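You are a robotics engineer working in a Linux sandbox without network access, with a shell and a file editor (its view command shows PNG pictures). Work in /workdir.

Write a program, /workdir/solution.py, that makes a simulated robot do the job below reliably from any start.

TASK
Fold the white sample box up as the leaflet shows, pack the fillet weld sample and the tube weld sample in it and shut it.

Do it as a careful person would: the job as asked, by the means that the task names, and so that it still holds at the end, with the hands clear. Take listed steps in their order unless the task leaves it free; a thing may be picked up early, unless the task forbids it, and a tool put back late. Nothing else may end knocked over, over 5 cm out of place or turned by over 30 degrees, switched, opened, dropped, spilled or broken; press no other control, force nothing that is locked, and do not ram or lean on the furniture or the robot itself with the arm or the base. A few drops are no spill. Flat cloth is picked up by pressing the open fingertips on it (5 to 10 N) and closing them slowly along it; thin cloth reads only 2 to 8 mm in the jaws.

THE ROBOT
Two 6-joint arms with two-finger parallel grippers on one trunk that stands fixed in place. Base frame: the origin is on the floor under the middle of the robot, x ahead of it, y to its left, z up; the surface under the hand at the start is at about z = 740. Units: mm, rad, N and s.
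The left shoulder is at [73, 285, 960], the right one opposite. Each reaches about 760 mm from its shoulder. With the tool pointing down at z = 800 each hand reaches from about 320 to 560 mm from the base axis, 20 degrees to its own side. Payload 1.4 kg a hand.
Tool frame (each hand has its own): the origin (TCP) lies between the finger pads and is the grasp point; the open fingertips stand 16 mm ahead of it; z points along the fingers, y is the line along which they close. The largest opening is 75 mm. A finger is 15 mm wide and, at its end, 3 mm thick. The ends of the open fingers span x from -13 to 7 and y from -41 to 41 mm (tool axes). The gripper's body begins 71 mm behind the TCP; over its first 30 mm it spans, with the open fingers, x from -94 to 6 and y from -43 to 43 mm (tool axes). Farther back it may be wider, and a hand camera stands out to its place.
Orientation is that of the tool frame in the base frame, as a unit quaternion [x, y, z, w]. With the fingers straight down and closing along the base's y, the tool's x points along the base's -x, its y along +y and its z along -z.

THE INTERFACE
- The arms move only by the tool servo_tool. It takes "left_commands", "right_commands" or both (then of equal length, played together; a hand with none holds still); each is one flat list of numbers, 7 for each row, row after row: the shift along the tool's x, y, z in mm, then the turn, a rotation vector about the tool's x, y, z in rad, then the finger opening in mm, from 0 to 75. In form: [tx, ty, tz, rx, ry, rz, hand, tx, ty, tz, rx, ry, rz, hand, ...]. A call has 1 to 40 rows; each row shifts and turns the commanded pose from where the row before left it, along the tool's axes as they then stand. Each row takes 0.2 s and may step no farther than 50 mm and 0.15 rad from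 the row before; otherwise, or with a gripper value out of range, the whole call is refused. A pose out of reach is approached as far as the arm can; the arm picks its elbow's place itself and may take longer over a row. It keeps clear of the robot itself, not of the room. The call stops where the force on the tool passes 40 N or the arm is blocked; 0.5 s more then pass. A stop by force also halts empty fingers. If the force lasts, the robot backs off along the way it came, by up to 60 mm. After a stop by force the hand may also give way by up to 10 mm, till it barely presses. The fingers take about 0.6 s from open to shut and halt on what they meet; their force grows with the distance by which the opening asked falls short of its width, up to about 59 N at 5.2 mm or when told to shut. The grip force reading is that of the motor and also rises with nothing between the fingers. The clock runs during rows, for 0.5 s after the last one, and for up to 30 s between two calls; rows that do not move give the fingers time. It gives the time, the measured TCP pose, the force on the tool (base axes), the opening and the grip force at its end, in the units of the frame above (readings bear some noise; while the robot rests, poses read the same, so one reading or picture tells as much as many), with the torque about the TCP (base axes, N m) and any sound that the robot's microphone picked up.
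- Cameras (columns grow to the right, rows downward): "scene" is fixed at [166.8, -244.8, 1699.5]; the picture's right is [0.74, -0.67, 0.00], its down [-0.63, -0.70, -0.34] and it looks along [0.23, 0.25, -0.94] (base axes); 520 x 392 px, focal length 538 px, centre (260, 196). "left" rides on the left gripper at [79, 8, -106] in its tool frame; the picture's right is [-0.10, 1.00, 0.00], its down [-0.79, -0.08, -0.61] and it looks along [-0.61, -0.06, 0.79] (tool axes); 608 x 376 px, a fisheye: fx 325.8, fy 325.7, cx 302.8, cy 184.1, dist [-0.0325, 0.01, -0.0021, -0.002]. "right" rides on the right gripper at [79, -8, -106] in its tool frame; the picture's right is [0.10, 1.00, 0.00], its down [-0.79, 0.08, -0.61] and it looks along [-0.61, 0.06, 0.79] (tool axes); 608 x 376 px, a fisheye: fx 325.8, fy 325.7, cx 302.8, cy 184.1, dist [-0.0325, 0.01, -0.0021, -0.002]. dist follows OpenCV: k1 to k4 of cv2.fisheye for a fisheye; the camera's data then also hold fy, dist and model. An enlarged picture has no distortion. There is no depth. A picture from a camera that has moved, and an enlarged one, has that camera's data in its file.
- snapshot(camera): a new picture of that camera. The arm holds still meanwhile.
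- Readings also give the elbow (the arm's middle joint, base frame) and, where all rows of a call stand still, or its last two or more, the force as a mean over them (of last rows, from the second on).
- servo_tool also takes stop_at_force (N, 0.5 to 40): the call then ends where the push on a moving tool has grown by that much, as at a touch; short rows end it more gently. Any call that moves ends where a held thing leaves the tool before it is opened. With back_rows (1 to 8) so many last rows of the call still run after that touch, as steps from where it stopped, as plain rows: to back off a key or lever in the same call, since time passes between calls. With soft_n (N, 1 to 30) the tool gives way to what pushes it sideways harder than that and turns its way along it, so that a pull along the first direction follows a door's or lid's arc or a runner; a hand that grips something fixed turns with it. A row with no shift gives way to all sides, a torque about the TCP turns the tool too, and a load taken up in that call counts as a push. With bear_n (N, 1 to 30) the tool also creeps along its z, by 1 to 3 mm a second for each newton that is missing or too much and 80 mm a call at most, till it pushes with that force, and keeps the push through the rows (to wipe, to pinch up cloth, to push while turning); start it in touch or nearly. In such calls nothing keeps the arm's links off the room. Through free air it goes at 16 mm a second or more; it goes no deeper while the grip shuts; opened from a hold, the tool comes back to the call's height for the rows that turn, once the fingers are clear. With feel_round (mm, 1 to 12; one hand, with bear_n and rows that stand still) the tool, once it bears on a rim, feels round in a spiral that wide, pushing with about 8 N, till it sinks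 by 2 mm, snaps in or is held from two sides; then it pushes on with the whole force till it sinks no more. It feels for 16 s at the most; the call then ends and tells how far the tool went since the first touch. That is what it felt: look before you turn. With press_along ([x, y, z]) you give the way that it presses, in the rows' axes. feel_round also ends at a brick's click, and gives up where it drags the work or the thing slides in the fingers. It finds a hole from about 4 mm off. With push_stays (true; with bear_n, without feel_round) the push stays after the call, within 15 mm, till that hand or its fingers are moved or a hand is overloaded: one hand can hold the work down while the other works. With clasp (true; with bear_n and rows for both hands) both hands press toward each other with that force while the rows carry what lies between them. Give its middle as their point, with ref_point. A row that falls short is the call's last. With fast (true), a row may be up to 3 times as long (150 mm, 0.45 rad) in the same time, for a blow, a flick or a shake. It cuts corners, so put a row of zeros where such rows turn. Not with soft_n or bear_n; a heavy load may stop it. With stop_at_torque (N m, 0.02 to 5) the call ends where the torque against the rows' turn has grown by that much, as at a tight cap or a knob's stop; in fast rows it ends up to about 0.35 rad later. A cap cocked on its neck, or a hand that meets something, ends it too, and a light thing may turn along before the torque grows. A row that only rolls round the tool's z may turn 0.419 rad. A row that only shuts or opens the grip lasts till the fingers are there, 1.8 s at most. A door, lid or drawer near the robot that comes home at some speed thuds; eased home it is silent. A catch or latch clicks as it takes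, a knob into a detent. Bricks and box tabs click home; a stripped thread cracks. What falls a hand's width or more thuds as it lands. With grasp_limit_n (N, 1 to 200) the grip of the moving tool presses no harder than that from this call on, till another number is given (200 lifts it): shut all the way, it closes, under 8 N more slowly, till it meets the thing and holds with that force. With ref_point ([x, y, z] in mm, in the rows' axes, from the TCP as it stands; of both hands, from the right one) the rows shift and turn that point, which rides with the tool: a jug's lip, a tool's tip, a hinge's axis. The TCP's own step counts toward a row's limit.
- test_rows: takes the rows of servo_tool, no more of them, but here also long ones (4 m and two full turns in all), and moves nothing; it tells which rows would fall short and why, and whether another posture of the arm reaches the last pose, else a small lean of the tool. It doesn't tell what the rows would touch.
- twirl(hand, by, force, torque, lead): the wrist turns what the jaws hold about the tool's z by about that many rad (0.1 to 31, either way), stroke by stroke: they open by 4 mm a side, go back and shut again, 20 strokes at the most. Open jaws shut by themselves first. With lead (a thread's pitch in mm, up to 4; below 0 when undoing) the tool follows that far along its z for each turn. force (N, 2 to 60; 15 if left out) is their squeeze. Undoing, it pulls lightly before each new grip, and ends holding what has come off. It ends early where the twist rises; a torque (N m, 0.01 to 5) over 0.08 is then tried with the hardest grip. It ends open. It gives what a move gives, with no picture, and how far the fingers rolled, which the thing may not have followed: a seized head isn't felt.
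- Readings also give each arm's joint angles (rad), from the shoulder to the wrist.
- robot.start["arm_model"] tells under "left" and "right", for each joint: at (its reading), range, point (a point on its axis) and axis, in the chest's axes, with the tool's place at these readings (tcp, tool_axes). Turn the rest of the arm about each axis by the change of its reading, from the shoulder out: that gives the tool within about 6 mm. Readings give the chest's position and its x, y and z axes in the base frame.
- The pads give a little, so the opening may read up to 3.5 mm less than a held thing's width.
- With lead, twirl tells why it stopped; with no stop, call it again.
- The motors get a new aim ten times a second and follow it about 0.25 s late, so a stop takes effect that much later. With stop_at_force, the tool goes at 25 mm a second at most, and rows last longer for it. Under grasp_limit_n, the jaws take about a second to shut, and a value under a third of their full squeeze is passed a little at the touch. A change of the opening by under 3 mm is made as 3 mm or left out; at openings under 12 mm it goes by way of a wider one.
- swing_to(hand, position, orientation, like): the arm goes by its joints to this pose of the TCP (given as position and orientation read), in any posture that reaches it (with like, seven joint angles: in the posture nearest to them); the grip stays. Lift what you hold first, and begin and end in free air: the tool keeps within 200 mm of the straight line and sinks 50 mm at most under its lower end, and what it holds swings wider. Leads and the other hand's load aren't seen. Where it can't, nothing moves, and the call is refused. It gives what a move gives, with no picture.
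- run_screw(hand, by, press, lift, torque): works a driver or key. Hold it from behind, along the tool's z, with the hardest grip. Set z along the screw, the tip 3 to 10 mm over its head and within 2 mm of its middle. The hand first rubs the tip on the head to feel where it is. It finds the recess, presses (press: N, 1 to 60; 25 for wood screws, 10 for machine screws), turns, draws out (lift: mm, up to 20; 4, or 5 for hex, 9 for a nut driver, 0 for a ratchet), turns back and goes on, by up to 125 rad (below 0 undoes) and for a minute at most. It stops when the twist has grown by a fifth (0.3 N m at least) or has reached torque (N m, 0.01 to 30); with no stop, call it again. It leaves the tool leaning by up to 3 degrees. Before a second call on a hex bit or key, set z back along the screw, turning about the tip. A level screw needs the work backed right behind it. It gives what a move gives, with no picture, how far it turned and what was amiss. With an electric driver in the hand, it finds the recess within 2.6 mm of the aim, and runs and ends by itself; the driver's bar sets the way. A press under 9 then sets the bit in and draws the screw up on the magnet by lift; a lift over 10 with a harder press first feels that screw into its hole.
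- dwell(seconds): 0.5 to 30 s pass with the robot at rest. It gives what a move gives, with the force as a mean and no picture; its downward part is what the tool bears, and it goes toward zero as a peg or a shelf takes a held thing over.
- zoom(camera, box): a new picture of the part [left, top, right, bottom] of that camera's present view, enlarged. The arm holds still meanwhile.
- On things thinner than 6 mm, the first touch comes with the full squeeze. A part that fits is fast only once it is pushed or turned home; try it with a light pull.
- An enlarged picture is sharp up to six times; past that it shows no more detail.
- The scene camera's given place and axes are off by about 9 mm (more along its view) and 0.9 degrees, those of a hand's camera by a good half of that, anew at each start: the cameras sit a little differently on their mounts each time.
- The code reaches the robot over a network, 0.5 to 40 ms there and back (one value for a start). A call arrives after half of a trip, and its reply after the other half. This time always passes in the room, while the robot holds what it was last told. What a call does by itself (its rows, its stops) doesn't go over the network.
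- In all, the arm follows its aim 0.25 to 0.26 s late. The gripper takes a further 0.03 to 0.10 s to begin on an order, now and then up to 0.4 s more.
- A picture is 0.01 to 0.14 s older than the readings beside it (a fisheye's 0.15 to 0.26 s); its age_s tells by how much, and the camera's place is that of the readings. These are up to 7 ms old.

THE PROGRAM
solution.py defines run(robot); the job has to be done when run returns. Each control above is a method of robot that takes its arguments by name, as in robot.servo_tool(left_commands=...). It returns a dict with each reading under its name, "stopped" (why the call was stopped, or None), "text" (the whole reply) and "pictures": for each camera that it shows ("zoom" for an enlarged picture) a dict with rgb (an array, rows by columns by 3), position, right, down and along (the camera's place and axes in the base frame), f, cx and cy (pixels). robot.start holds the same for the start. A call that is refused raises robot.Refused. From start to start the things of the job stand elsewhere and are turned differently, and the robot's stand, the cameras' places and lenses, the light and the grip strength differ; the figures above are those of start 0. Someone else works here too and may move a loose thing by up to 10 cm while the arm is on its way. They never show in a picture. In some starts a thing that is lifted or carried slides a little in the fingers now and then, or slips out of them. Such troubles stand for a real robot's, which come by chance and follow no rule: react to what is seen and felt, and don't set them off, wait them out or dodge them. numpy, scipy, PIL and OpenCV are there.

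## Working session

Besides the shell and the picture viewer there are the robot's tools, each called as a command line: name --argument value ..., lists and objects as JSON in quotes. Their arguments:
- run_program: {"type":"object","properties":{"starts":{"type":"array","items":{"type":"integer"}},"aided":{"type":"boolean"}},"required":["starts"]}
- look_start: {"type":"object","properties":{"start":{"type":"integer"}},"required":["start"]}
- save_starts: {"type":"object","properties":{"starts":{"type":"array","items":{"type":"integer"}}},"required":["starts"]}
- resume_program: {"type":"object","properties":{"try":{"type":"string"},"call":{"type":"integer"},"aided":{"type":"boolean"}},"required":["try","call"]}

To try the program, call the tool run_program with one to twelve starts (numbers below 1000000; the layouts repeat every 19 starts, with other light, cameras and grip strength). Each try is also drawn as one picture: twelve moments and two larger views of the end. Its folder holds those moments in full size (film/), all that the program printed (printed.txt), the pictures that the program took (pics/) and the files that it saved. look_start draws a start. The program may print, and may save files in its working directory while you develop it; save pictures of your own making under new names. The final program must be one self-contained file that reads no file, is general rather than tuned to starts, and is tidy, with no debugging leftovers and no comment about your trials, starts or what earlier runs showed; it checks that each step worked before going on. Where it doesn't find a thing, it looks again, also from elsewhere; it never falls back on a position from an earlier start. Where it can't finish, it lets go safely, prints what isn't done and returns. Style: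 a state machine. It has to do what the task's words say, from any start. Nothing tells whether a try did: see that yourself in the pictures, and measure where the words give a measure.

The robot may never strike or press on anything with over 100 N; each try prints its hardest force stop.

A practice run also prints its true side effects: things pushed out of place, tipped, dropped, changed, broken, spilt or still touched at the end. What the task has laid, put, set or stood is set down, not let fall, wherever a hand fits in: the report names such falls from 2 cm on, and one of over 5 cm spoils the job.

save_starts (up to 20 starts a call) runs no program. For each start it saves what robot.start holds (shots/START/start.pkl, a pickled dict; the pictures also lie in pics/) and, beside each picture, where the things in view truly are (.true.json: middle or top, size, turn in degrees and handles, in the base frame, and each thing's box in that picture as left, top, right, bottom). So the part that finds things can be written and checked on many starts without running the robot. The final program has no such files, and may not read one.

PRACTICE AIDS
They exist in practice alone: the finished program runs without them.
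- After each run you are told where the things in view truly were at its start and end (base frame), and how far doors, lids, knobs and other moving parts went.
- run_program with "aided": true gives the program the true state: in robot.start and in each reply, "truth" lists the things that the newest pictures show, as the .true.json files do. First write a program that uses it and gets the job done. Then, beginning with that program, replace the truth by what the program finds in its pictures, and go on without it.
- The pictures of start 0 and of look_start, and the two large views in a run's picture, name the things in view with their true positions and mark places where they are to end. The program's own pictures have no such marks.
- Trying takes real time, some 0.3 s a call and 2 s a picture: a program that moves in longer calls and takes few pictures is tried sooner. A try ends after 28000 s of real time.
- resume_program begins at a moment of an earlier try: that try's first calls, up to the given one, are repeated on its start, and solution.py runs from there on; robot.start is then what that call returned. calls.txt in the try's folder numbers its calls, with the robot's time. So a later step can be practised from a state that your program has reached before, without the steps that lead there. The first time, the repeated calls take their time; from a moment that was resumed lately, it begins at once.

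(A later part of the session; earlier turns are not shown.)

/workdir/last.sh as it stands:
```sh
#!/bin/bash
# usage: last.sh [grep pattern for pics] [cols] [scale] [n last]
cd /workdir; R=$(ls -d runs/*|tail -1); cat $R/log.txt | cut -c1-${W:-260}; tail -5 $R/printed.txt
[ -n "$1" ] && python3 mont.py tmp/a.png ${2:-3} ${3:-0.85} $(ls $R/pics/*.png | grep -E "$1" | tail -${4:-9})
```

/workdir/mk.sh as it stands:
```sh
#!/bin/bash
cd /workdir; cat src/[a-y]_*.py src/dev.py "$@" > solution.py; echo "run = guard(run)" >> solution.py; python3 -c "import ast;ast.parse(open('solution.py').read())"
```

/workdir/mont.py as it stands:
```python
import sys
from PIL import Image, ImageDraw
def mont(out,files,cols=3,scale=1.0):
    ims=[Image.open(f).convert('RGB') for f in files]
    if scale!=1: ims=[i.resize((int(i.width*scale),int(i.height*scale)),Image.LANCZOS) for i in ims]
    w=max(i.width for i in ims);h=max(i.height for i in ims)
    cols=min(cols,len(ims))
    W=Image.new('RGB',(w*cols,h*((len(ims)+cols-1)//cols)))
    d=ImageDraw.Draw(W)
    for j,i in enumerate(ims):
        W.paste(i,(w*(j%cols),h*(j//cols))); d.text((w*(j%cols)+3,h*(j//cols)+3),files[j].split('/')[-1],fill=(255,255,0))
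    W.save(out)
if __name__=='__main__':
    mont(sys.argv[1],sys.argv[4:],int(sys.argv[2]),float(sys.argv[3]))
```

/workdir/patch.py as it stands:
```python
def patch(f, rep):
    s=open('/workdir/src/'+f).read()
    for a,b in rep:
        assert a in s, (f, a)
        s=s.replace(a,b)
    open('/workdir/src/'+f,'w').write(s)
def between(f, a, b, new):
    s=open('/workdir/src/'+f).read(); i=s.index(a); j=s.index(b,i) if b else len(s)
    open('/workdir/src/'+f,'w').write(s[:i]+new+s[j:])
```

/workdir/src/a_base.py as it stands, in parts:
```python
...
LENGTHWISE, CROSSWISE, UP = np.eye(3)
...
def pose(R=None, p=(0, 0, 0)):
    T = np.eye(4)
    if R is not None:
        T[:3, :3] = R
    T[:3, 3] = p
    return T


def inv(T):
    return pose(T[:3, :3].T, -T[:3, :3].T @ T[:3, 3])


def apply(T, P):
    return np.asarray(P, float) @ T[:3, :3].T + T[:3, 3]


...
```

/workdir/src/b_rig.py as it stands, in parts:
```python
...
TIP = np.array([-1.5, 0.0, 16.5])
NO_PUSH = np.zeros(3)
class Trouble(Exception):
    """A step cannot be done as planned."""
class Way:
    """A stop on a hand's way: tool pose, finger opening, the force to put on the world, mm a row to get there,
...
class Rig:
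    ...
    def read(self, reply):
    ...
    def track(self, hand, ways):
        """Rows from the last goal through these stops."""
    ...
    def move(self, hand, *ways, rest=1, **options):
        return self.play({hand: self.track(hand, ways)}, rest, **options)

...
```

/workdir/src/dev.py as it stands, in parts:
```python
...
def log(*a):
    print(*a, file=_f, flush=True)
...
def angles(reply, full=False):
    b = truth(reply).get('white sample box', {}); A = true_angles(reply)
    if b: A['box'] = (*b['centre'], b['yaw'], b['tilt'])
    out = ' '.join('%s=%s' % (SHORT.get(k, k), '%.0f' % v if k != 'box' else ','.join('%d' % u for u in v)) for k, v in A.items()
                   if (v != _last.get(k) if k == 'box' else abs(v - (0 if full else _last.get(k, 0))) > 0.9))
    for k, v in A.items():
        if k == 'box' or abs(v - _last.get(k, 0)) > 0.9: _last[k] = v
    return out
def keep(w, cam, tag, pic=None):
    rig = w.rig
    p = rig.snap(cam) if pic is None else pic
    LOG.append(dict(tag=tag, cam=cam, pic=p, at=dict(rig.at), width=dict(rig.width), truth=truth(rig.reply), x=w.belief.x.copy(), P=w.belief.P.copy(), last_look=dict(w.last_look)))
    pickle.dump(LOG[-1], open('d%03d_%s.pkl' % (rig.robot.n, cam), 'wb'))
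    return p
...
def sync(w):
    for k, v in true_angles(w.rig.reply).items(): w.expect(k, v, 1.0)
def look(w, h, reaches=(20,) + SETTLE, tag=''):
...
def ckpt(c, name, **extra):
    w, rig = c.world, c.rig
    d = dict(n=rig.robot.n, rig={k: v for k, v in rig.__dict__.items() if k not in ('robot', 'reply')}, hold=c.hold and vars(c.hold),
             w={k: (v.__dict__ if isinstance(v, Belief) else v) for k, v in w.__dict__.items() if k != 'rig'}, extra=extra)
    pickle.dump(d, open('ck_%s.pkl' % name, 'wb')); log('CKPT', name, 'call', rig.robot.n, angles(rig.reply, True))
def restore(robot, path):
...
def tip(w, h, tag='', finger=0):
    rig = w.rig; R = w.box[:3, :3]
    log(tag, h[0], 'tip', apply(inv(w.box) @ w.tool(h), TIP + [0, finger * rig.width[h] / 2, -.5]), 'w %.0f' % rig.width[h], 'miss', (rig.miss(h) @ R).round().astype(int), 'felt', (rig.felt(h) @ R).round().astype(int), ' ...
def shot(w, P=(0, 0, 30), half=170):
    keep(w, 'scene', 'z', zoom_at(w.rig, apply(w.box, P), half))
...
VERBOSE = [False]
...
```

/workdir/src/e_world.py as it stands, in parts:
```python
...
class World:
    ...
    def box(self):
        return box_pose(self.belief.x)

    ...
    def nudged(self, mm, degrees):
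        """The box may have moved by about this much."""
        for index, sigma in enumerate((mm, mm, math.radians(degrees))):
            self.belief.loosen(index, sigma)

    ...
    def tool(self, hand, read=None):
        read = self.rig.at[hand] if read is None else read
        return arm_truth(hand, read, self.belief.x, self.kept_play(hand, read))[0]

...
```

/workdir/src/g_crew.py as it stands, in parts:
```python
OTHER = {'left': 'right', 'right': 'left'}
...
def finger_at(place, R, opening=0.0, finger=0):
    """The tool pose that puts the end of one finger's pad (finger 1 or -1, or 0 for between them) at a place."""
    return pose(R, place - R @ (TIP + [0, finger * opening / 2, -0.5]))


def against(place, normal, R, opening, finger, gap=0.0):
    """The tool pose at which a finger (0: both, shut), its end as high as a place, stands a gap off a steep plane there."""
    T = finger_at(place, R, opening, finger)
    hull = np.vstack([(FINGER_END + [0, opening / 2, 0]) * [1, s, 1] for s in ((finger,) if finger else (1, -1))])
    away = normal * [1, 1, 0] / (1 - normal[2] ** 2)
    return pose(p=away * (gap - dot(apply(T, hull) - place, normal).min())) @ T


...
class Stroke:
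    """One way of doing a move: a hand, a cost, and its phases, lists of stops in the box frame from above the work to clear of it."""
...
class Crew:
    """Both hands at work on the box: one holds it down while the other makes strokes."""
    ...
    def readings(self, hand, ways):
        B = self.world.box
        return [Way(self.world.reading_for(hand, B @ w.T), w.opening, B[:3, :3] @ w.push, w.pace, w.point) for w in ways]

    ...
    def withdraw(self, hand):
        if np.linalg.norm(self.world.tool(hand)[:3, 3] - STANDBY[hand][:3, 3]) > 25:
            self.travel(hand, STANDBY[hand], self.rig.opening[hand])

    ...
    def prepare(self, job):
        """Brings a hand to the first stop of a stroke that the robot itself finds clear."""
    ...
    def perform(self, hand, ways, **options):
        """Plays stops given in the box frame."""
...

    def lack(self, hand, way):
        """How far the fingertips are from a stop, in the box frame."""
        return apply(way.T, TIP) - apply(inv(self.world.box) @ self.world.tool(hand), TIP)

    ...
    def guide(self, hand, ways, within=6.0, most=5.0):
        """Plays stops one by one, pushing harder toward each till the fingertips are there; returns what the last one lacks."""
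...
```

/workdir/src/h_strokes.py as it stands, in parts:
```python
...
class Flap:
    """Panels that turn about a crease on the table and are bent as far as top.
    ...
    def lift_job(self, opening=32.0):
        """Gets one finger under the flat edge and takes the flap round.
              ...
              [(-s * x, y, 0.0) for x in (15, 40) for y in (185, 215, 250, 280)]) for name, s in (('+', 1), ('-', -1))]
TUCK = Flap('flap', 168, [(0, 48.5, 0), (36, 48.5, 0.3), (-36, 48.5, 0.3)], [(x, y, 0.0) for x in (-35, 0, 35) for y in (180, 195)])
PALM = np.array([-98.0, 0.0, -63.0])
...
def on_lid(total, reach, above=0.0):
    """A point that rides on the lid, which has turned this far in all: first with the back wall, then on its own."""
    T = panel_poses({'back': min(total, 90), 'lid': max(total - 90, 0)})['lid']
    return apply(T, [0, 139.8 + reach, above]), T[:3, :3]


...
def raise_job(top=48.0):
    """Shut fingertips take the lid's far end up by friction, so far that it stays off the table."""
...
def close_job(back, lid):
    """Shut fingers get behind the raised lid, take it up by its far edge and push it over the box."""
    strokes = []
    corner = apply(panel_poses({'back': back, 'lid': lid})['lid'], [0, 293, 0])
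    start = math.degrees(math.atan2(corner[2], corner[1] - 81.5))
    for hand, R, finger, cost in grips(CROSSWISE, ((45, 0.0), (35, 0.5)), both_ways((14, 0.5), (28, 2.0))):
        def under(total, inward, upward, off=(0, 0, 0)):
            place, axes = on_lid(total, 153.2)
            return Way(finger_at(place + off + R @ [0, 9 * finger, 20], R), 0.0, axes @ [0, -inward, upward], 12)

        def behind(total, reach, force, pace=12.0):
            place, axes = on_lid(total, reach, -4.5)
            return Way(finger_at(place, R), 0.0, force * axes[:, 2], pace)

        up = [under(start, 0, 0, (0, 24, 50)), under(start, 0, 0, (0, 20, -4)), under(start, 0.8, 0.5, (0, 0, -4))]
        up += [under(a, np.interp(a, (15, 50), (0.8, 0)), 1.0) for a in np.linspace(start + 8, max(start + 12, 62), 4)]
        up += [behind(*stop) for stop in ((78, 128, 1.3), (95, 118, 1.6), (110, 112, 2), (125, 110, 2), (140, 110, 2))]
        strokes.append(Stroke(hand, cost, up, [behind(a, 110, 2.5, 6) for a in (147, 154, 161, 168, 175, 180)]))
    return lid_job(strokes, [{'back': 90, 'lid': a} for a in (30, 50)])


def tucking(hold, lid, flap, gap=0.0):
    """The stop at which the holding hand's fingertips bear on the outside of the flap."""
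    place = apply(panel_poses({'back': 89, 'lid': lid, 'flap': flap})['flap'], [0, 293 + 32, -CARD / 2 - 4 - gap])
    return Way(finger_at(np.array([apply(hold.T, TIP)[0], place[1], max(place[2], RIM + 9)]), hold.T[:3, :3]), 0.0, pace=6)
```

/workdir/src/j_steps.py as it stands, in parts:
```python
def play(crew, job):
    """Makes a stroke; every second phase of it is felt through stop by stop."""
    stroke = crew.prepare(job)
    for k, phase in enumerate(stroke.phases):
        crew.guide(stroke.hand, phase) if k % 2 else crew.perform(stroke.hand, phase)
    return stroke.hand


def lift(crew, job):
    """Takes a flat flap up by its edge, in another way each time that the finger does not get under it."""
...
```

View /workdir/tmp/a.png

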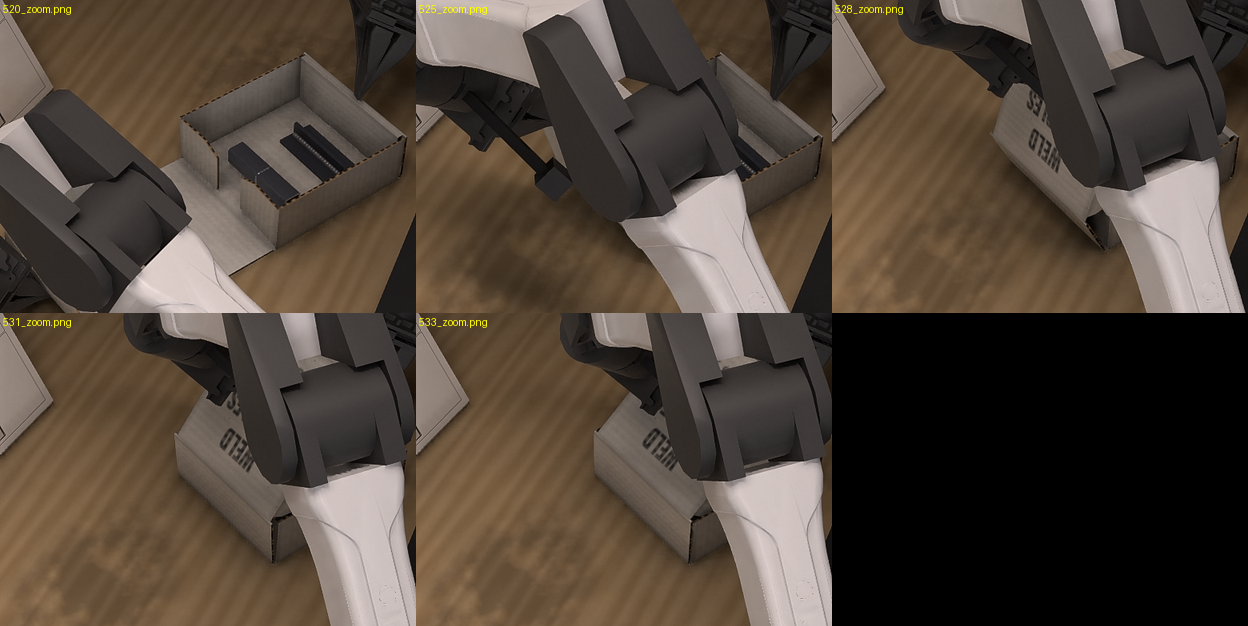

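```bash
cd /workdir; cat src/b_rig.py; cat src/dev.py
```

```text
HANDS = ('left', 'right')
# How far each joint comes to rest behind its command, going down and going up.
LAG_LOW = np.radians([-0.22, -0.75, -0.75, -0.15, -0.25, -0.45])
LAG_HIGH = np.radians([0.22, 0.75, 0.30, 0.45, 0.25, 0.45])
LAG_GAIN = 4.0
STIFFNESS = np.array([80.0, 80.0, 80.0, 10.0, 10.0, 10.0]) * 1000  # N mm / rad
MOST_OFFSET = 108.0  # A command much farther than this from the hand counts as blocked.
TIP = np.array([-1.5, 0.0, 16.5])
NO_PUSH = np.zeros(3)


class Trouble(Exception):
    """A step cannot be done as planned."""


class Way:
    """A stop on a hand's way: tool pose, finger opening, the force to put on the world, mm a row to get there,
    and the point of the tool that pushes."""

    def __init__(self, T, opening=None, push=NO_PUSH, pace=30.0, point=TIP):
        self.T, self.opening, self.push, self.pace, self.point = T, opening, np.asarray(push, float), pace, point


def turned_about(point, vec):
    R = rot(vec)
    return pose(R, point - R @ point)


def tip_jacobian(hand, q, point=TIP):
    T, points, axes = arm_at(hand, q)
    tip = dot(T[..., :3, :3], point[..., None, :]) + T[..., :3, 3]
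    return cross(axes, tip[..., None, :] - points)


def loaded(hand, q, push, point=TIP):
    """The joint command that makes a point of the tool push with a force while the joints stand at q."""
    return q + dot(tip_jacobian(hand, q, point), push[..., None, :]) / STIFFNESS


def spare_turn(q):
    """How far the joints are from their ends, in half degrees, which weigh like mm of clearance."""
    return 2 * np.degrees(np.minimum(q - JOINT_LOW, JOINT_HIGH - q)).min(-1)


def spare_reach(hand, T):
    q, stretch = joints_for(hand, T)
    return np.minimum(2 * stretch, spare_turn(q))


class Rig:
    """The two arms, driven by absolute poses in terms of their readings, with the joints' friction led."""

    def __init__(self, robot):
        self.robot = robot
        self.at, self.force, self.torque, self.width, self.squeeze, self.joints = {}, {}, {}, {}, {}, {}
        self.read(robot.start)
        self.goal = {h: self.at[h].copy() for h in HANDS}
        self.cmd = {h: self.at[h].copy() for h in HANDS}
        self.lead = {h: np.zeros(6) for h in HANDS}
        self.trim = {h: np.zeros(6) for h in HANDS}
        self.push = {h: NO_PUSH for h in HANDS}
        self.opening = {h: float(self.width[h]) for h in HANDS}
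        self.clicks = 0

    def read(self, reply):
        self.reply = reply
        for h in HANDS:
            if h + '_position' in reply:
                self.at[h] = pose(Rotation.from_quat(reply[h + '_orientation']).as_matrix(), reply[h + '_position'])
                self.force[h] = np.array(reply[h + '_force'], float)
                self.torque[h] = np.array(reply[h + '_torque'], float)
                self.width[h] = reply[h + '_width']
                self.squeeze[h] = reply[h + '_gripper_force']
                self.joints[h] = np.delete(reply[h + '_joint angles'], 2)

    def row(self, hand, way):
        q = joints_for(hand, way.T)[0]
        change = wrap(q - joints_for(hand, self.goal[hand])[0])
        self.lead[hand] = np.clip(self.lead[hand] + LAG_GAIN * change, LAG_LOW, LAG_HIGH)
        self.trim[hand] = self.trim[hand] * math.exp(-np.abs(change).max() / 0.5)
        bent = loaded(hand, q, way.push, way.point) - q
        bent *= MOST_OFFSET / max(MOST_OFFSET, np.linalg.norm(arm_at(hand, q + bent)[0][:3, 3] - way.T[:3, 3]))
        step = inv(self.cmd[hand]) @ arm_at(hand, q + bent + self.lead[hand] + self.trim[hand])[0]
        shift, turn = step[:3, 3], rotvec(step[:3, :3])
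        shift = shift * min(1.0, 49.5 / max(np.linalg.norm(shift), 1e-9))
        turn = turn * min(1.0, 0.149 / max(np.linalg.norm(turn), 1e-9))
        self.cmd[hand] = self.cmd[hand] @ pose(rot(turn), shift)
        self.goal[hand], self.opening[hand], self.push[hand] = way.T.copy(), way.opening, way.push
        return [float(v) for v in (*shift, *turn, min(75.0, max(0.0, way.opening)))]

    def play(self, tracks, rest=1, **options):
        """Plays rows given as {hand: [Way, ...]}; returns why it stopped, or None."""
        for h, track in tracks.items():
            if min(spare_reach(h, way.T) for way in track) < 2:
                raise Trouble(f'the {h} hand cannot reach')
        count = max(len(t) for t in tracks.values()) + rest
        for first in range(0, count, 40):
            span = range(first, min(first + 40, count))
            commands = {h + '_commands': [v for i in span for v in self.row(h, track[min(i, len(track) - 1)])]
                        for h, track in tracks.items()}
            self.read(self.robot.servo_tool(**commands, **options))
            self.clicks += sum(line.count('click') for line in self.reply['text'].splitlines() if 'heard' in line)
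            short = [h for h in tracks if f'{h} hand out of reach' in self.reply['text']]
            for h in HANDS if self.reply['stopped'] else short:
                self.lose_track(h)
            if self.reply['stopped'] or short:
                return self.reply['stopped'] or 'out of reach'
        return None

    def could_play(self, tracks):
        """Asks the robot whether these rows are clear of its own body and within its reach; nothing moves."""
        trial, commands = copy.copy(self), {}
        vars(trial).update({name: dict(value) for name, value in vars(self).items() if isinstance(value, dict)})
        for h, track in tracks.items():
            last, rows, stride = self.cmd[h], [], math.ceil(len(track) / 40)
            for left, way in zip(range(len(track) - 1, -1, -1), track):
                opening = trial.row(h, way)[-1]
                if left % stride == 0:
                    step, last = inv(last) @ trial.cmd[h], trial.cmd[h]
                    rows += [float(v) for v in (*step[:3, 3], *rotvec(step[:3, :3]), opening)]
            commands[h + '_commands'] = rows
        try:
            return 'would fall short' not in self.robot.test_rows(**commands)['text']
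        except self.robot.Refused:
            return False

    def lose_track(self, hand):
        """The robot has put its own command in place of ours: start again from the readings."""
        self.goal[hand], self.push[hand], self.trim[hand] = self.at[hand].copy(), NO_PUSH, np.zeros(6)
        self.cmd[hand] = arm_at(hand, joints_for(hand, self.at[hand])[0] + self.lead[hand])[0]

    def track(self, hand, ways):
        """Rows from the last goal through these stops."""
        rows = []
        last = Way(self.goal[hand], self.opening[hand], self.push[hand])
        for way in ways:
            opening = last.opening if way.opening is None else way.opening
            shift = np.linalg.norm(way.T[:3, 3] - last.T[:3, 3]) + abs(opening - last.opening) / 2
            angle = np.linalg.norm(rotvec(last.T[:3, :3].T @ way.T[:3, :3]))
            n = math.ceil(max(1, shift / way.pace, angle / 0.12, np.linalg.norm(way.push - last.push) / 2.5))
            rows += [Way(blend(last.T, way.T, s), last.opening + s * (opening - last.opening), last.push + s * (way.push - last.push),
                         point=way.point) for s in np.arange(1, n + 1) / n]
            last = rows[-1]
        return rows

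    def move(self, hand, *ways, rest=1, **options):
        return self.play({hand: self.track(hand, ways)}, rest, **options)

    def felt(self, hand):
        """The force that the fingertips put on the world, from how far the joints are held off their command."""
        q = joints_for(hand, self.at[hand])[0]
        off = wrap(joints_for(hand, self.cmd[hand])[0] - q) - self.lead[hand]
        doubt = (LAG_HIGH - LAG_LOW) / 2
        return np.linalg.lstsq(tip_jacobian(hand, q) / (STIFFNESS * doubt)[:, None], off / doubt, rcond=None)[0]

    def miss(self, hand):
        return self.goal[hand][:3, 3] - self.at[hand][:3, 3]

    def settle(self, hand, within=1.0, tries=3):
        """In free air, takes out what friction has left between the goal and the readings."""
        for _ in range(tries):
            goal, miss = self.goal[hand], np.linalg.norm(self.miss(hand))
            if miss > 6 or np.linalg.norm(rotvec(goal[:3, :3].T @ self.at[hand][:3, :3])) > 0.03:
                self.lose_track(hand)
                self.move(hand, Way(goal))
                continue
            if miss < within:
                break
            error = wrap(joints_for(hand, self.goal[hand])[0] - joints_for(hand, self.at[hand])[0])
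            lead = np.clip(self.lead[hand] + LAG_GAIN * error, LAG_LOW, LAG_HIGH)
            self.trim[hand] = self.trim[hand] + 0.8 * error * (np.abs(lead - self.lead[hand]) < np.abs(error))
            self.lead[hand] = lead
            self.move(hand, Way(self.goal[hand]))

    def snap(self, camera):
        self.reply = self.robot.snapshot(camera=camera)
        return self.reply['pictures'][camera]

    def zoom(self, camera, box):
        self.reply = self.robot.zoom(camera=camera, box=[int(v) for v in box])
        return self.reply['pictures']['zoom']


import pickle
LOG = []
_f = open('log.txt', 'w')
np.set_printoptions(precision=1, suppress=True, linewidth=200)
X, Y = np.eye(3)[:2]
def log(*a):
    print(*a, file=_f, flush=True)
def truth(reply):
    return {t['name'].replace('white sample box ', ''): t for t in reply.get('truth', [])}
TN={'side+':'right side','side-':'left side','back ear+':'right back ear','back ear-':'left back ear','front ear+':'right front ear','front ear-':'left front ear','front':'front wall','top':'wall top','inner':'inner wall','back':'back wall','lid':'lid','wing+':'right lid wing','wing-':'left lid wing','flap':'lid flap'}
SHORT={'side+':'S+','side-':'S-','back ear+':'be+','back ear-':'be-','front ear+':'fe+','front ear-':'fe-','front':'F','top':'T','inner':'I','back':'B','lid':'L','wing+':'w+','wing-':'w-','flap':'fl'}
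def true_angles(reply):
    th = truth(reply)
    return {k: th[v]['now'] for k, v in TN.items() if v in th}
_last = {}
def angles(reply, full=False):
    b = truth(reply).get('white sample box', {}); A = true_angles(reply)
    if b: A['box'] = (*b['centre'], b['yaw'], b['tilt'])
    out = ' '.join('%s=%s' % (SHORT.get(k, k), '%.0f' % v if k != 'box' else ','.join('%d' % u for u in v)) for k, v in A.items()
                   if (v != _last.get(k) if k == 'box' else abs(v - (0 if full else _last.get(k, 0))) > 0.9))
    for k, v in A.items():
        if k == 'box' or abs(v - _last.get(k, 0)) > 0.9: _last[k] = v
    return out
def keep(w, cam, tag, pic=None):
    rig = w.rig
    p = rig.snap(cam) if pic is None else pic
    LOG.append(dict(tag=tag, cam=cam, pic=p, at=dict(rig.at), width=dict(rig.width), truth=truth(rig.reply), x=w.belief.x.copy(), P=w.belief.P.copy(), last_look=dict(w.last_look)))
    pickle.dump(LOG[-1], open('d%03d_%s.pkl' % (rig.robot.n, cam), 'wb'))
    return p
def zoom_at(rig, P, half=45):
    c = rig.__dict__.get('scene_data')
    d = np.asarray(P) - c['position']; u = c['cx'] + c['f'] * (d @ c['right']) / (d @ c['along']); v = c['cy'] + c['f'] * (d @ c['down']) / (d @ c['along'])
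    half = half * c['f'] / np.linalg.norm(d)
    u = np.clip(u, half, 520 - half); v = np.clip(v, half * .75, 392 - half * .75)
    return rig.zoom('scene', [u - half, v - half * .75, u + half, v + half * .75])
def seed(w, reply, sig=1.0):
    th = truth(reply); b = th['white sample box']
    for i, (v, s) in enumerate(zip((b['centre'][0], b['centre'][1], math.radians(b['yaw'])), (sig, sig, 0.01 * sig))): w.belief.loosen(i, s, v)
    for k, v in TN.items():
        if v in th: w.expect(k, th[v]['now'], 1.0)
def sync(w):
    for k, v in true_angles(w.rig.reply).items(): w.expect(k, v, 1.0)
def look(w, h, reaches=(20,) + SETTLE, tag=''):
    p = keep(w, h, tag); sync(w)
    v = w.view(h, p); before = w.tool(h)[:3, 3] if h != 'scene' else 0
    r = w.fit([v], w.belief, reaches=reaches)
    if r.share < 0.55 and 'white sample box' in truth(w.rig.reply):
        log('  RESEED, share %.2f' % r.share); seed(w, w.rig.reply, 2.0); r = w.fit([v], w.belief, reaches=reaches)
    if r.share > 0.4: w.belief = r
    b = truth(w.rig.reply).get('white sample box')
    log('  look', w.rig.robot.n, h, tag, 'share %.2f seen %d' % (r.share, r.seen.sum()), 'moved', (w.tool(h)[:3, 3] - before) if h != 'scene' else '',
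        'boxerr', w.belief.x[:3] * [1, 1, 57.3] - [*b['centre'][:2], b['yaw']] if b else '')
    return p
World.look = look
def lean(toward, deg, cam_dir):
    a, c = math.radians(toward), math.radians(cam_dir)
    R = aim([0, 0, -1], [math.sin(c), -math.cos(c), 0])
    return rot(np.array([math.sin(a), -math.cos(a), 0]) * math.radians(deg)) @ R
def calibrate(c):
    w, rig = c.world, c.rig
    rig.play({h: rig.track(h, [Way(STANDBY[h])]) for h in HANDS})
    rig.scene_data = {k: v for k, v in keep(w, 'scene', 'scene').items() if k != 'rgb'}
    for h in HANDS:
        s = SIDE[h]
        for i, (p, cd) in enumerate([((20, 0, 130), 180 - 40 * s), ((10, 60 * s, 50), 180 - 90 * s), ((-30, -20, 50), 180)]):
            c.travel(h, w.box @ finger_at(np.array(p, float), lean(0, 0, cd)), 75.0)
            pic = look(w, h, (40, 30, 20) + SETTLE)
            if i == 0: log('tips', w.see_fingertips(h, pic))
        c.withdraw(h)
class Rec:
    def __init__(self, robot, n=0):
        self.r, self.n, self.start, self.Refused = robot, n, robot.start, robot.Refused
    def __getattr__(self, name):
        f = getattr(self.r, name)
        def call(**k):
            out = f(**k); self.n += 1
            odd = [l for l in out['text'].split('\n') if not l.startswith(('time_s', 'left_', 'right_', 'chest', 'left joints allow', 'right joints allow', 'truth', 'picture', 'stops so far')) and l.strip()]
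            if name not in ('snapshot', 'zoom', 'test_rows') and (out.get('stopped') or odd): log('   !! call', self.n, name, out.get('stopped'), '::', ' | '.join(odd)[:400])
            return out
        return call
def ckpt(c, name, **extra):
    w, rig = c.world, c.rig
    d = dict(n=rig.robot.n, rig={k: v for k, v in rig.__dict__.items() if k not in ('robot', 'reply')}, hold=c.hold and vars(c.hold),
             w={k: (v.__dict__ if isinstance(v, Belief) else v) for k, v in w.__dict__.items() if k != 'rig'}, extra=extra)
    pickle.dump(d, open('ck_%s.pkl' % name, 'wb')); log('CKPT', name, 'call', rig.robot.n, angles(rig.reply, True))
def restore(robot, path):
    import glob
    run, name = path.split('/')
    d = pickle.load(open(glob.glob('/workdir/runs/%s*/ck_%s.pkl' % (run, name))[0], 'rb'))
    rig = Rig.__new__(Rig); rig.__dict__.update(d['rig']); rig.robot = Rec(robot, d['n']); rig.reply = robot.start; rig.__dict__.setdefault('clicks', 0)
    w = World(rig); b = d['w'].pop('belief'); w.__dict__.update(d['w']); w.belief.__dict__.update(b)
    c = Crew(w)
    if d['hold']: c.hold = Hold(None, None, -23.0 * UP, 0.0); c.hold.__dict__.update(d['hold'])
    return c, w, rig
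def begin(robot):
    rig = Rig(Rec(robot)); w = World(rig); seed(w, robot.start); c = Crew(w)
    return c, w, rig
def tip(w, h, tag='', finger=0):
    rig = w.rig; R = w.box[:3, :3]
    log(tag, h[0], 'tip', apply(inv(w.box) @ w.tool(h), TIP + [0, finger * rig.width[h] / 2, -.5]), 'w %.0f' % rig.width[h], 'miss', (rig.miss(h) @ R).round().astype(int), 'felt', (rig.felt(h) @ R).round().astype(int), '|', angles(rig.reply))
def shot(w, P=(0, 0, 30), half=170):
    keep(w, 'scene', 'z', zoom_at(w.rig, apply(w.box, P), half))
def tell(c, s):
    T = s.ways[2].T; h = c.hold
    log('stroke %s z%s x%s' % (s.hand, (T[:3, 2] * 10).round().astype(int), (T[:3, 0] * 10).round().astype(int)), 'hold %s z%s felt %s' % (apply(h.T, TIP)[:2].round(), (h.T[:3, 2] * 10).round().astype(int), c.rig.felt(h.hand).round()) if h else '')
def stepwise(c, s, every=2, shots=(), first=1, last=None, P=(0, 0, 30), scene=False):
    ways = s.ways[:last]
    for i in range(first, len(ways), every):
        c.perform(s.hand, ways[i:i + every]); scene and shot(c.world, (0, 70, 60), 200); tip(c.world, s.hand, ' %d' % min(i + every - 1, len(ways) - 1))
        if any(i <= k < i + every for k in shots): shot(c.world, P); keep(c.world, s.hand, 'mid')
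    sync(c.world); c.world.nudged(4, 1.5)
def tipzoom(w, h, finger, half=24):
    cam = Camera(w.rig.snap(h)) if not hasattr(w, 'cam_' + h) else getattr(w, 'cam_' + h); setattr(w, 'cam_' + h, cam)
    u, v = cam.pixels(apply(inv(w.true_mount(h, w.belief.x)), [6, finger * w.rig.width[h] / 2, 12]))
    w.rig.zoom(h, [u - half * 1.6, v - half, u + half * 1.6, v + half])
def guard(f):
    def run(robot):
        try: f(robot)
        except Exception:
            import traceback; log(traceback.format_exc()[-500:])
    return run
def samples_clutter(w, reply):
    pts = []
    for n, t in truth(reply).items():
        if 'weld sample' in n: pts += [np.array(t['centre']) + [dx, dy, 10] for dx in (-30, 0, 30) for dy in (-30, 0, 30)]
    w.clutter = np.array(pts).reshape(-1, 3)
_drag = Crew.drag
def _d(self, shift):
    log('DRAG', shift); _drag(self, shift); log('  ->', angles(self.rig.reply))
Crew.drag = _d
_shunt = Crew.shunt
def _s(self, place):
    log('SHUNT', place * [1, 1, 57.3]); _shunt(self, place); log('  ->', angles(self.rig.reply))
Crew.shunt = _s
_perform = Crew.perform
def _p(self, hand, ways, **k):
    _perform(self, hand, ways, **k)
    if VERBOSE[0]: tip(self.world, hand, '   .')
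Crew.perform = _p
VERBOSE = [False]
_prepare = Crew.prepare
def _pr(self, job):
    v, VERBOSE[0] = VERBOSE[0], False
    s = _prepare(self, job); log('JOB', job.worked[0], 'margin', job.margin, 'call', self.rig.robot.n, 't', self.rig.reply.get('time_s')); tell(self, s); VERBOSE[0] = v
    return s
Crew.prepare = _pr
def _step(self, action, thing):
    name = action.__name__
    log('STATE', name, getattr(thing, 'name', None) or getattr(thing, 'crease', '')); VERBOSE[0] = name in LOUD
    action(thing); VERBOSE[0] = False; ckpt(self.crew, str(self.rig.robot.n))
Task.step = _step
LOUD = set()
def truth_clutter(w):
    keep(w, 'scene', 'sc'); samples_clutter(w, w.rig.reply)
def _free(self, places):
    ok = (places[:, 0] > 280) & (places[:, 0] < 540) & (places[:, 1] > -200) & (places[:, 1] < 200)
    low = np.vstack([apply(T, PANEL_POINTS[n])[::7] for n, T in panel_poses(self.angles).items()])[:, :2]
    if len(self.clutter):
        for k in np.flatnonzero(ok):
            local = apply(inv(box_pose(places[k])), self.clutter)[:, :2]
            ok[k] = np.linalg.norm(local[:, None] - low, axis=2).min() > 25
    return ok
World.free_for = _free
def _fs(self, cam):
    keep(self.world, cam, 'samples'); th = truth(self.rig.reply)
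    for s in self.samples:
        if s.name in th: s.T = on_table(*th[s.name]['centre'][:2], th[s.name]['yaw'], TABLE)
Task.find_samples = _fs
```

```bash
cd /workdir; cat > exp16.py <<'EOF'


def run(robot):
    c, w, rig = restore(robot, '066/lid1'); sync(w); VERBOSE[0] = True
    hold = c.hold; H = hold.hand; P = OTHER[H]
    RP = (inv(w.box) @ w.tool(P, rig.goal[P]))[:3, :3]
    def behind(total, reach, force, pace=6.0):
        place, axes = on_lid(total, reach, -4.5)
        return Way(finger_at(place, RP), 0.0, force * axes[:, 2], pace)
    def at(y, z, push=NO_PUSH, pace=8):
        return Way(finger_at(np.array([0, y, z]), hold.T[:3, :3]), 0.0, push, pace)
    c.hold = None
    rig.move(H, Way(hold.anchor, 0.0))
    c.perform(H, [at(-80, 70, pace=4), at(-112, 84)])
    c.guide(P, [behind(148, 110, 2.5), behind(155, 110, 2.5)], within=4)
    shot(w, (0, -60, 80), 130); keep(w, H, 'h'); keep(w, P, 'p')
    ckpt(c, 'lid2')
    for lid, flap in ((65, 85), (65, 100), (65, 112)):
        x = tucking(hold, lid, flap); x.push = np.array([0, 1.5, 0]); c.guide(H, [x], within=4)
    shot(w, (0, -60, 80), 130); keep(w, H, 'h')
    for lid, flap in ((69, 110), (73, 107), (77, 103), (80, 100)):
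        c.guide(P, [behind(90 + lid, 110, 3.0)], within=4)
        x = tucking(hold, lid, flap); x.push = np.array([0, 1.0, 0]); c.perform(H, [x])
    shot(w, (0, -60, 80), 130); keep(w, H, 'h')
    c.perform(H, [at(-100, 74), at(-130, 100)])
    ckpt(c, 'lid3')
    for total in (174, 178, 180):
        c.guide(P, [behind(total, 110, 4.0)], within=3)
    shot(w, (0, -60, 80), 130)
    ckpt(c, 'lid4')
    for f in (8, 12, 16):
        c.perform(P, [behind(180, 110, f)], rest=3)
    c.perform(P, [behind(180, 110, 0), behind(170, 110, 0), Way(pose(p=60 * UP) @ behind(170, 110, 0).T, 0.0)], rest=3)
    c.withdraw(P); shot(w, (0, -60, 80), 130); keep(w, H, 'h'); log(angles(rig.reply, True))
EOF
./mk.sh exp16.py
```

```text
(no output)
```

resume_program --try "066_start1" --call 479 --aided true

```text
start 1: the program ran to its end; ended at 916 s after 52 calls; force stops 0; side effects: none; picture: runs/067_start1/film.png
truly, at the start (base frame, mm): white sample box middle [375.0, 14.0, 741.0], turned 35.0 degrees; fillet weld sample middle [452.0, -250.0, 749.0], turned 143.0 degrees; white sample box inside top [374.0, 16.0, 743.0], turned 35.0 degrees; tube weld sample middle [317.0, -239.0, 751.0], turned -115.0 degrees; white sample box left back ear middle [227.0, 41.0, 741.0], turned to 0.0 degrees (shut 90.0, open 0.0); white sample box back wall middle [311.0, 105.0, 741.0], turned to -0.0 degrees (shut 90.0, open 0.0); white sample box left side middle [289.0, -47.0, 741.0], turned to -0.0 degrees (shut 90.0, open 0.0); white sample box left lid wing middle [171.0, 139.0, 741.0], turned to 0.0 degrees (shut 90.0, open 0.0); white sample box lid middle [249.0, 191.0, 741.0], turned to 0.0 degrees (shut 90.0, open 0.0); white sample box right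 back ear middle [398.0, 163.0, 741.0], turned to 0.0 degrees (shut 90.0, open 0.0); white sample box left front ear middle [351.0, -134.0, 741.0], turned to -0.0 degrees (shut 90.0, open 0.0); white sample box right side middle [461.0, 76.0, 741.0], turned to -0.0 degrees (shut 90.0, open 0.0); white sample box front wall middle [439.0, -76.0, 741.0], turned to -0.0 degrees (shut 90.0, open 0.0); white sample box right lid wing middle [324.0, 248.0, 741.0], turned to 0.0 degrees (shut 90.0, open 0.0); white sample box wall top middle [458.0, -102.0, 741.0], turned to -0.0 degrees (shut 90.0, open 0.0); white sample box inner wall middle [476.0, -128.0, 741.0], turned to -0.0 degrees (shut 90.0, open 0.0)
truly, at the end (base frame, mm): white sample box middle [318.0, -165.0, 741.0], turned -31.0 degrees; white sample box wall top middle [277.0, -232.0, 800.0], turned to 85.6 degrees (shut 90.0, open 0.0); white sample box lid flap middle [282.0, -225.0, 790.0], turned to 91.5 degrees (shut 90.0, open 0.0); white sample box front wall middle [275.0, -235.0, 771.0], turned to 89.5 degrees (shut 90.0, open 0.0); white sample box inner wall middle [279.0, -229.0, 771.0], turned to 93.7 degrees (shut 90.0, open 0.0); white sample box left front ear middle [237.0, -207.0, 771.0], turned to 89.6 degrees (shut 90.0, open 0.0); white sample box lid middle [322.0, -158.0, 807.0], turned to 87.1 degrees (shut 90.0, open 0.0); white sample box right lid wing middle [381.0, -200.0, 785.0], turned to 88.4 degrees (shut 90.0, open 0.0); white sample box left lid wing middle [257.0, -125.0, 785.0], turned to 88.2 degrees (shut 90.0, open 0.0); white sample box right side middle [383.0, -205.0, 771.0], turned to 89.7 degrees (shut 90.0, open 0.0); white sample box left side middle [252.0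, -125.0, 771.0], turned to 89.7 degrees (shut 90.0, open 0.0); white sample box back wall middle [361.0, -94.0, 771.0], turned to 87.4 degrees (shut 90.0, open 0.0); white sample box left back ear middle [318.0, -73.0, 771.0], turned to 89.5 degrees (shut 90.0, open 0.0)
truly, parts that move: white sample box left back ear turns from 90 (shut) to 0 (open) degrees: 0 at the start, 0 to 93.6 on the way, 89.5 at the end; white sample box back wall turns from 90 (shut) to 0 (open) degrees: -0 at the start, -0 to 90.5 on the way, 87.4 at the end; white sample box left side turns from 90 (shut) to 0 (open) degrees: -0 at the start, -0 to 89.7 on the way, 89.7 at the end; white sample box left lid wing turns from 90 (shut) to 0 (open) degrees: 0 at the start, 0 to 88.3 on the way, 88.2 at the end; white sample box lid turns from 90 (shut) to 0 (open) degrees: 0 at the start, 0 to 94.2 on the way, 87.1 at the end; white sample box right back ear turns from 90 (shut) to 0 (open) degrees: 0 at the start, 0 to 90.8 on the way, 90.8 at the end; white sample box left front ear turns from 90 (shut) to 0 (open) degrees: -0 at the start, -0 to 89.6 on the way, 89.6 at the end; white sample box right side turns from 90 (shut) to 0 (open) degrees: -0 at the start, -0 to 89.7 on the way, 89.7 at the end
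```

```bash
cd /workdir; W=170 ./last.sh "zoom|right" 3 0.7 12 | grep -v "  look\|RESEED"
```

```text
   . r tip [  -0.7 -109.9   85.3] w 0 miss [ 1 -2 -1] felt [-1 -2  2] | S+=89 S-=89 be+=91 be-=94 fe+=90 T=86 I=94 B=90 L=51 w+=88 w-=87 fl=79 box=317,-167,741,-31,0
   . l tip [ -7.6  -9.5 115.9] w 0 miss [7 0 6] felt [ 0  0 -1] | L=61
   . l tip [ -1.7 -11.2 121. ] w 0 miss [2 2 1] felt [0 0 1] | L=59
   . l tip [  3.9 -16.3 117.4] w 0 miss [-4  0 -7] felt [ 1 -1  0] | L=62
   . l tip [  2.1 -15.1 108.8] w 0 miss [-2 -1  1] felt [ 0 -1 -2] | L=66
CKPT lid2 call 488 S+=89 S-=89 be-=94 fe-=90 F=90 T=86 I=94 B=90 L=66 w+=88 w-=88 fl=79
   . r tip [  2.9 -69.  110.2] w 0 miss [-3 -7 -7] felt [ 0 -2  1] | 
   . r tip [  2.5 -74.2 105.6] w 0 miss [-2 -2 -3] felt [ 0 -2  1] | 
   . r tip [  0.6 -76.6 102.9] w 0 miss [ 0  0 -1] felt [-1 -3  1] | 
   . r tip [ -2.1 -67.7 100. ] w 0 miss [ 2 -1 -2] felt [ 0  1 -1] | fl=97
   . r tip [ -2.8 -60.5  97.4] w 0 miss [ 3 -2 -2] felt [ 0 -1  1] | L=67 fl=116
   . r tip [ -2.8 -60.9  96.5] w 0 miss [ 3 -2 -1] felt [ 0 -1  1] | 
   . l tip [  0.8 -15.6 101.2] w 0 miss [-1 -4  2] felt [ 0 -2 -3] | B=88 L=72 fl=114
   . l tip [  0.6 -16.1 101.1] w 0 miss [-1 -3  2] felt [-1 -2 -1] | 
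   . l tip [ -0.1 -18.  102.3] w 0 miss [ 0 -1  1] felt [-1 -2 -1] | 
   . r tip [ -3.1 -63.2  86.4] w 0 miss [ 3 -3 -1] felt [ 0 -4  4] | B=87 L=74 fl=110
   . l tip [ -2.7 -21.1  93.8] w 0 miss [ 3 -1  2] felt [ 0  0 -2] | be-=89 L=78 box=317,-166,741,-31,0
   . r tip [ -3.5 -66.1  76.4] w 0 miss [ 3 -3 -1] felt [ 0 -4  5] | L=80 fl=104
   . l tip [ -3.4 -21.7  84.2] w 0 miss [ 3 -3  5] felt [ 0 -1 -2] | L=83 box=318,-166,741,-31,0
   . l tip [ -2.8 -22.5  85. ] w 0 miss [ 3 -2  4] felt [ 0 -1 -1] | 
   . l tip [  1.  -24.6  87.8] w 0 miss [-1  0  1] felt [ 0 -1  0] | fl=102
   . r tip [ -3.7 -69.   72.4] w 0 miss [ 4 -3 -1] felt [ 0 -4  4] | fl=96
   . l tip [ -2.1 -23.   76.8] w 0 miss [ 2 -3  6] felt [-1  0 -2] | L=86 fl=92 box=318,-165,741,-31,0
   . l tip [ -1.4 -24.8  78. ] w 0 miss [ 1 -1  5] felt [0 0 0] | 
   . l tip [  0.2 -28.1  81.6] w 0 miss [0 2 2] felt [-1  0  1] | L=85
   . r tip [ -3.5 -70.2  72.2] w 0 miss [ 3 -4 -1] felt [ 0 -5  6] | 
   . r tip [  -1.9 -128.4  100.7] w 0 miss [ 2 -1 -1] felt [-1 -1  0] | 
CKPT lid3 call 513 S+=89 S-=89 be-=89 fe-=90 F=90 T=86 I=94 B=87 L=85 w+=88 w-=88 fl=92
   . l tip [ -4.4 -24.3  64.6] w 0 miss [ 4 -3 11] felt [-1  1 -2] | L=92 w-=88 fl=89
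   . l tip [ -2.5 -26.7  68.7] w 0 miss [ 2 -1  7] felt [0 0 1] | L=91
   . l tip [ -0.6 -28.2  70.8] w 0 miss [1 1 5] felt [0 0 2] | 
   . l tip [ -3.6 -26.1  59.6] w 0 miss [ 3 -2  8] felt [-1  1 -2] | be-=92 B=89 L=93
   . l tip [ -2.5 -26.7  60.7] w 0 miss [ 2 -1  7] felt [-1  1  1] | 
   . l tip [ -0.4 -29.2  64.6] w 0 miss [1 1 4] felt [0 1 1] | L=92
   . l tip [ -2.4 -26.6  59.1] w 0 miss [ 2 -2  5] felt [-1  1 -2] | L=94
   . l tip [ -2.  -26.6  59.7] w 0 miss [ 2 -2  4] felt [ 0  1 -1] | 
   . l tip [ -0.5 -27.7  61.4] w 0 miss [ 1 -1  3] felt [0 1 1] | 
CKPT lid4 call 523 S+=90 S-=90 be-=92 fe-=90 F=90 T=86 I=94 B=88 L=94 w+=88 w-=88 fl=88
   . l tip [ -1.7 -25.4  57.4] w 0 miss [ 2 -3  7] felt [-1  1 -6] | 
   . l tip [ -2.9 -25.4  55.6] w 0 miss [ 3 -3  9] felt [ -1   1 -10] | B=88
   . l tip [ -4.4 -25.7  54.3] w 0 miss [ 4 -2 10] felt [ -1   1 -12] | 
   . l tip [  0.1 -25.8 141.1] w 0 miss [0 0 2] felt [-1  1  0] | be-=90 L=87 fl=92
S+=90 S-=90 be-=90 fe-=90 F=90 T=86 I=94 B=87 L=87 w+=88 w-=88 fl=92
```

View /workdir/tmp/a.png

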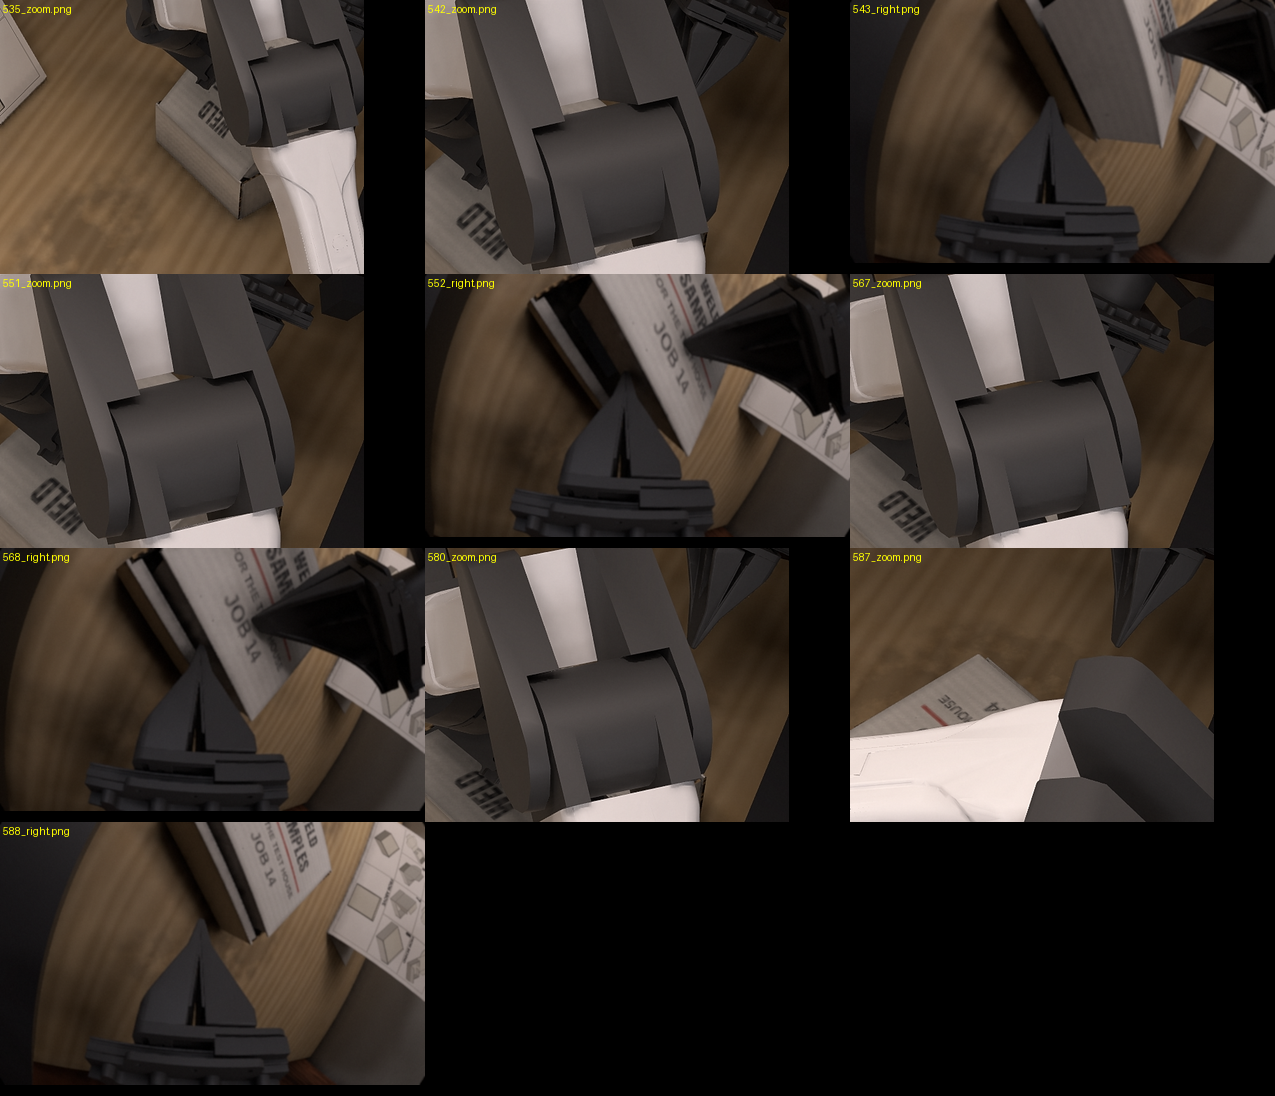

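```bash
cd /workdir
cat > /tmp/p.py <<'EOF'
import sys; sys.path.insert(0, '/workdir')
from patch import *
patch('h_strokes.py', [("TUCK = Flap('flap', 168,", "TUCK = Flap('flap', 130,"),
("""        up += [behind(*stop) for stop in ((78, 128, 1.3), (95, 118, 1.6), (110, 112, 2), (125, 110, 2), (140, 110, 2))]
        strokes.append(Stroke(hand, cost, up, [behind(a, 110, 2.5, 6) for a in (147, 154, 161, 168, 175, 180)]))
""", """        up += [behind(*stop) for stop in ((78, 128, 1.3), (95, 118, 1.6), (110, 112, 1.6), (125, 105, 1.6), (140, 100, 1.6))]
        home = [behind(174, 104, 2.5, 6), behind(181, 108, 2.5, 3)]
        strokes.append(Stroke(hand, cost, up, [behind(a, 100, 1.8, 4) for a in (154, 158, 162, 167)], home,
                              [behind(176, 108, 0, 6), Way(pose(p=60 * UP) @ home[-1].T, 0.0)]))
""")])
s = open('/workdir/src/h_strokes.py').read()
s = s[:s.index('def tucking')] + '''def tucking(hold, y, z, force=0.0, pace=6.0):
    """The stop at which the hand that held the rim bears on an upright face above it."""
    place = np.array([apply(hold.T, TIP)[0], y, z])
    return Way(against(place, -CROSSWISE, hold.T[:3, :3], 0.0, 0), 0.0, force * CROSSWISE, pace)
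'''
open('/workdir/src/h_strokes.py', 'w').write(s)
patch('g_crew.py', [("    def lack(self, hand, way):", '''    def together(self, ways):
        """Brings both hands to their stops at the same time."""
        stop = self.rig.play({hand: self.rig.track(hand, self.readings(hand, [way])) for hand, way in ways.items()})
        if stop:
            raise Trouble(f'the hands were stopped at their work: {stop}')

    def lack(self, hand, way):''')])
open('/workdir/src/j_steps.py', 'a').write('''

def shut(crew, job):
    """One hand brings the lid over; the other leaves the rim and keeps the flap bent in till its edge is inside the box."""
    stroke = crew.prepare(job)
    hand, (up, down, home, leave), hold = stroke.hand, stroke.phases, crew.hold
    crew.perform(hand, up)
    crew.hold = None
    crew.rig.move(hold.hand, Way(hold.anchor, 0.0))
    crew.perform(hold.hand, [tucking(hold, -78, 72, pace=4), tucking(hold, -108, 94, pace=10)])
    crew.guide(hand, down[:1], within=4)
    crew.perform(hold.hand, [tucking(hold, -80, 94, 1.0), tucking(hold, -66, 92, 2.5)])
    for way, (y, z) in zip(down[1:], ((-66, 81), (-66, 73), (-69, 72))):
        crew.together({hand: way, hold.hand: tucking(hold, y, z, 2.5, 4)})
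    crew.perform(hold.hand, [tucking(hold, -95, 76), tucking(hold, -115, 120, pace=20)])
    crew.guide(hand, home, within=3)
    crew.perform(hand, leave)
    return hold.hand
''')
patch('dev.py', [("VERBOSE = [False]", '''VERBOSE = [False]
_together = Crew.together
def _t(self, ways):
    _together(self, ways)
    for h in ways: VERBOSE[0] and tip(self.world, h, '   &')
Crew.together = _t''')])
EOF
python3 /tmp/p.py; grep -n "CROSSWISE" src/a_base.py src/c_model.py | head -3
cat > exp17.py <<'EOF'


def run(robot):
    c, w, rig = restore(robot, '064/415'); sync(w)
    h = lift(c, TUCK.lift_job()); w.nudged(4, 1.5); w.look(h); ckpt(c, 'flap')
    VERBOSE[0] = True
    lift(c, raise_job()); sync(w); ckpt(c, 'raised')
    h = shut(c, close_job(w.angles['back'], w.angles['lid']))
    w.look(h); c.withdraw(OTHER[h]); shot(w, (0, -60, 80), 130); ckpt(c, 'shut')
    rig.robot.dwell(seconds=20); keep(w, h, 'end'); log(angles(rig.reply, True))
EOF
./mk.sh exp17.py
```

```text
src/a_base.py:8:LENGTHWISE, CROSSWISE, UP = np.eye(3)
```

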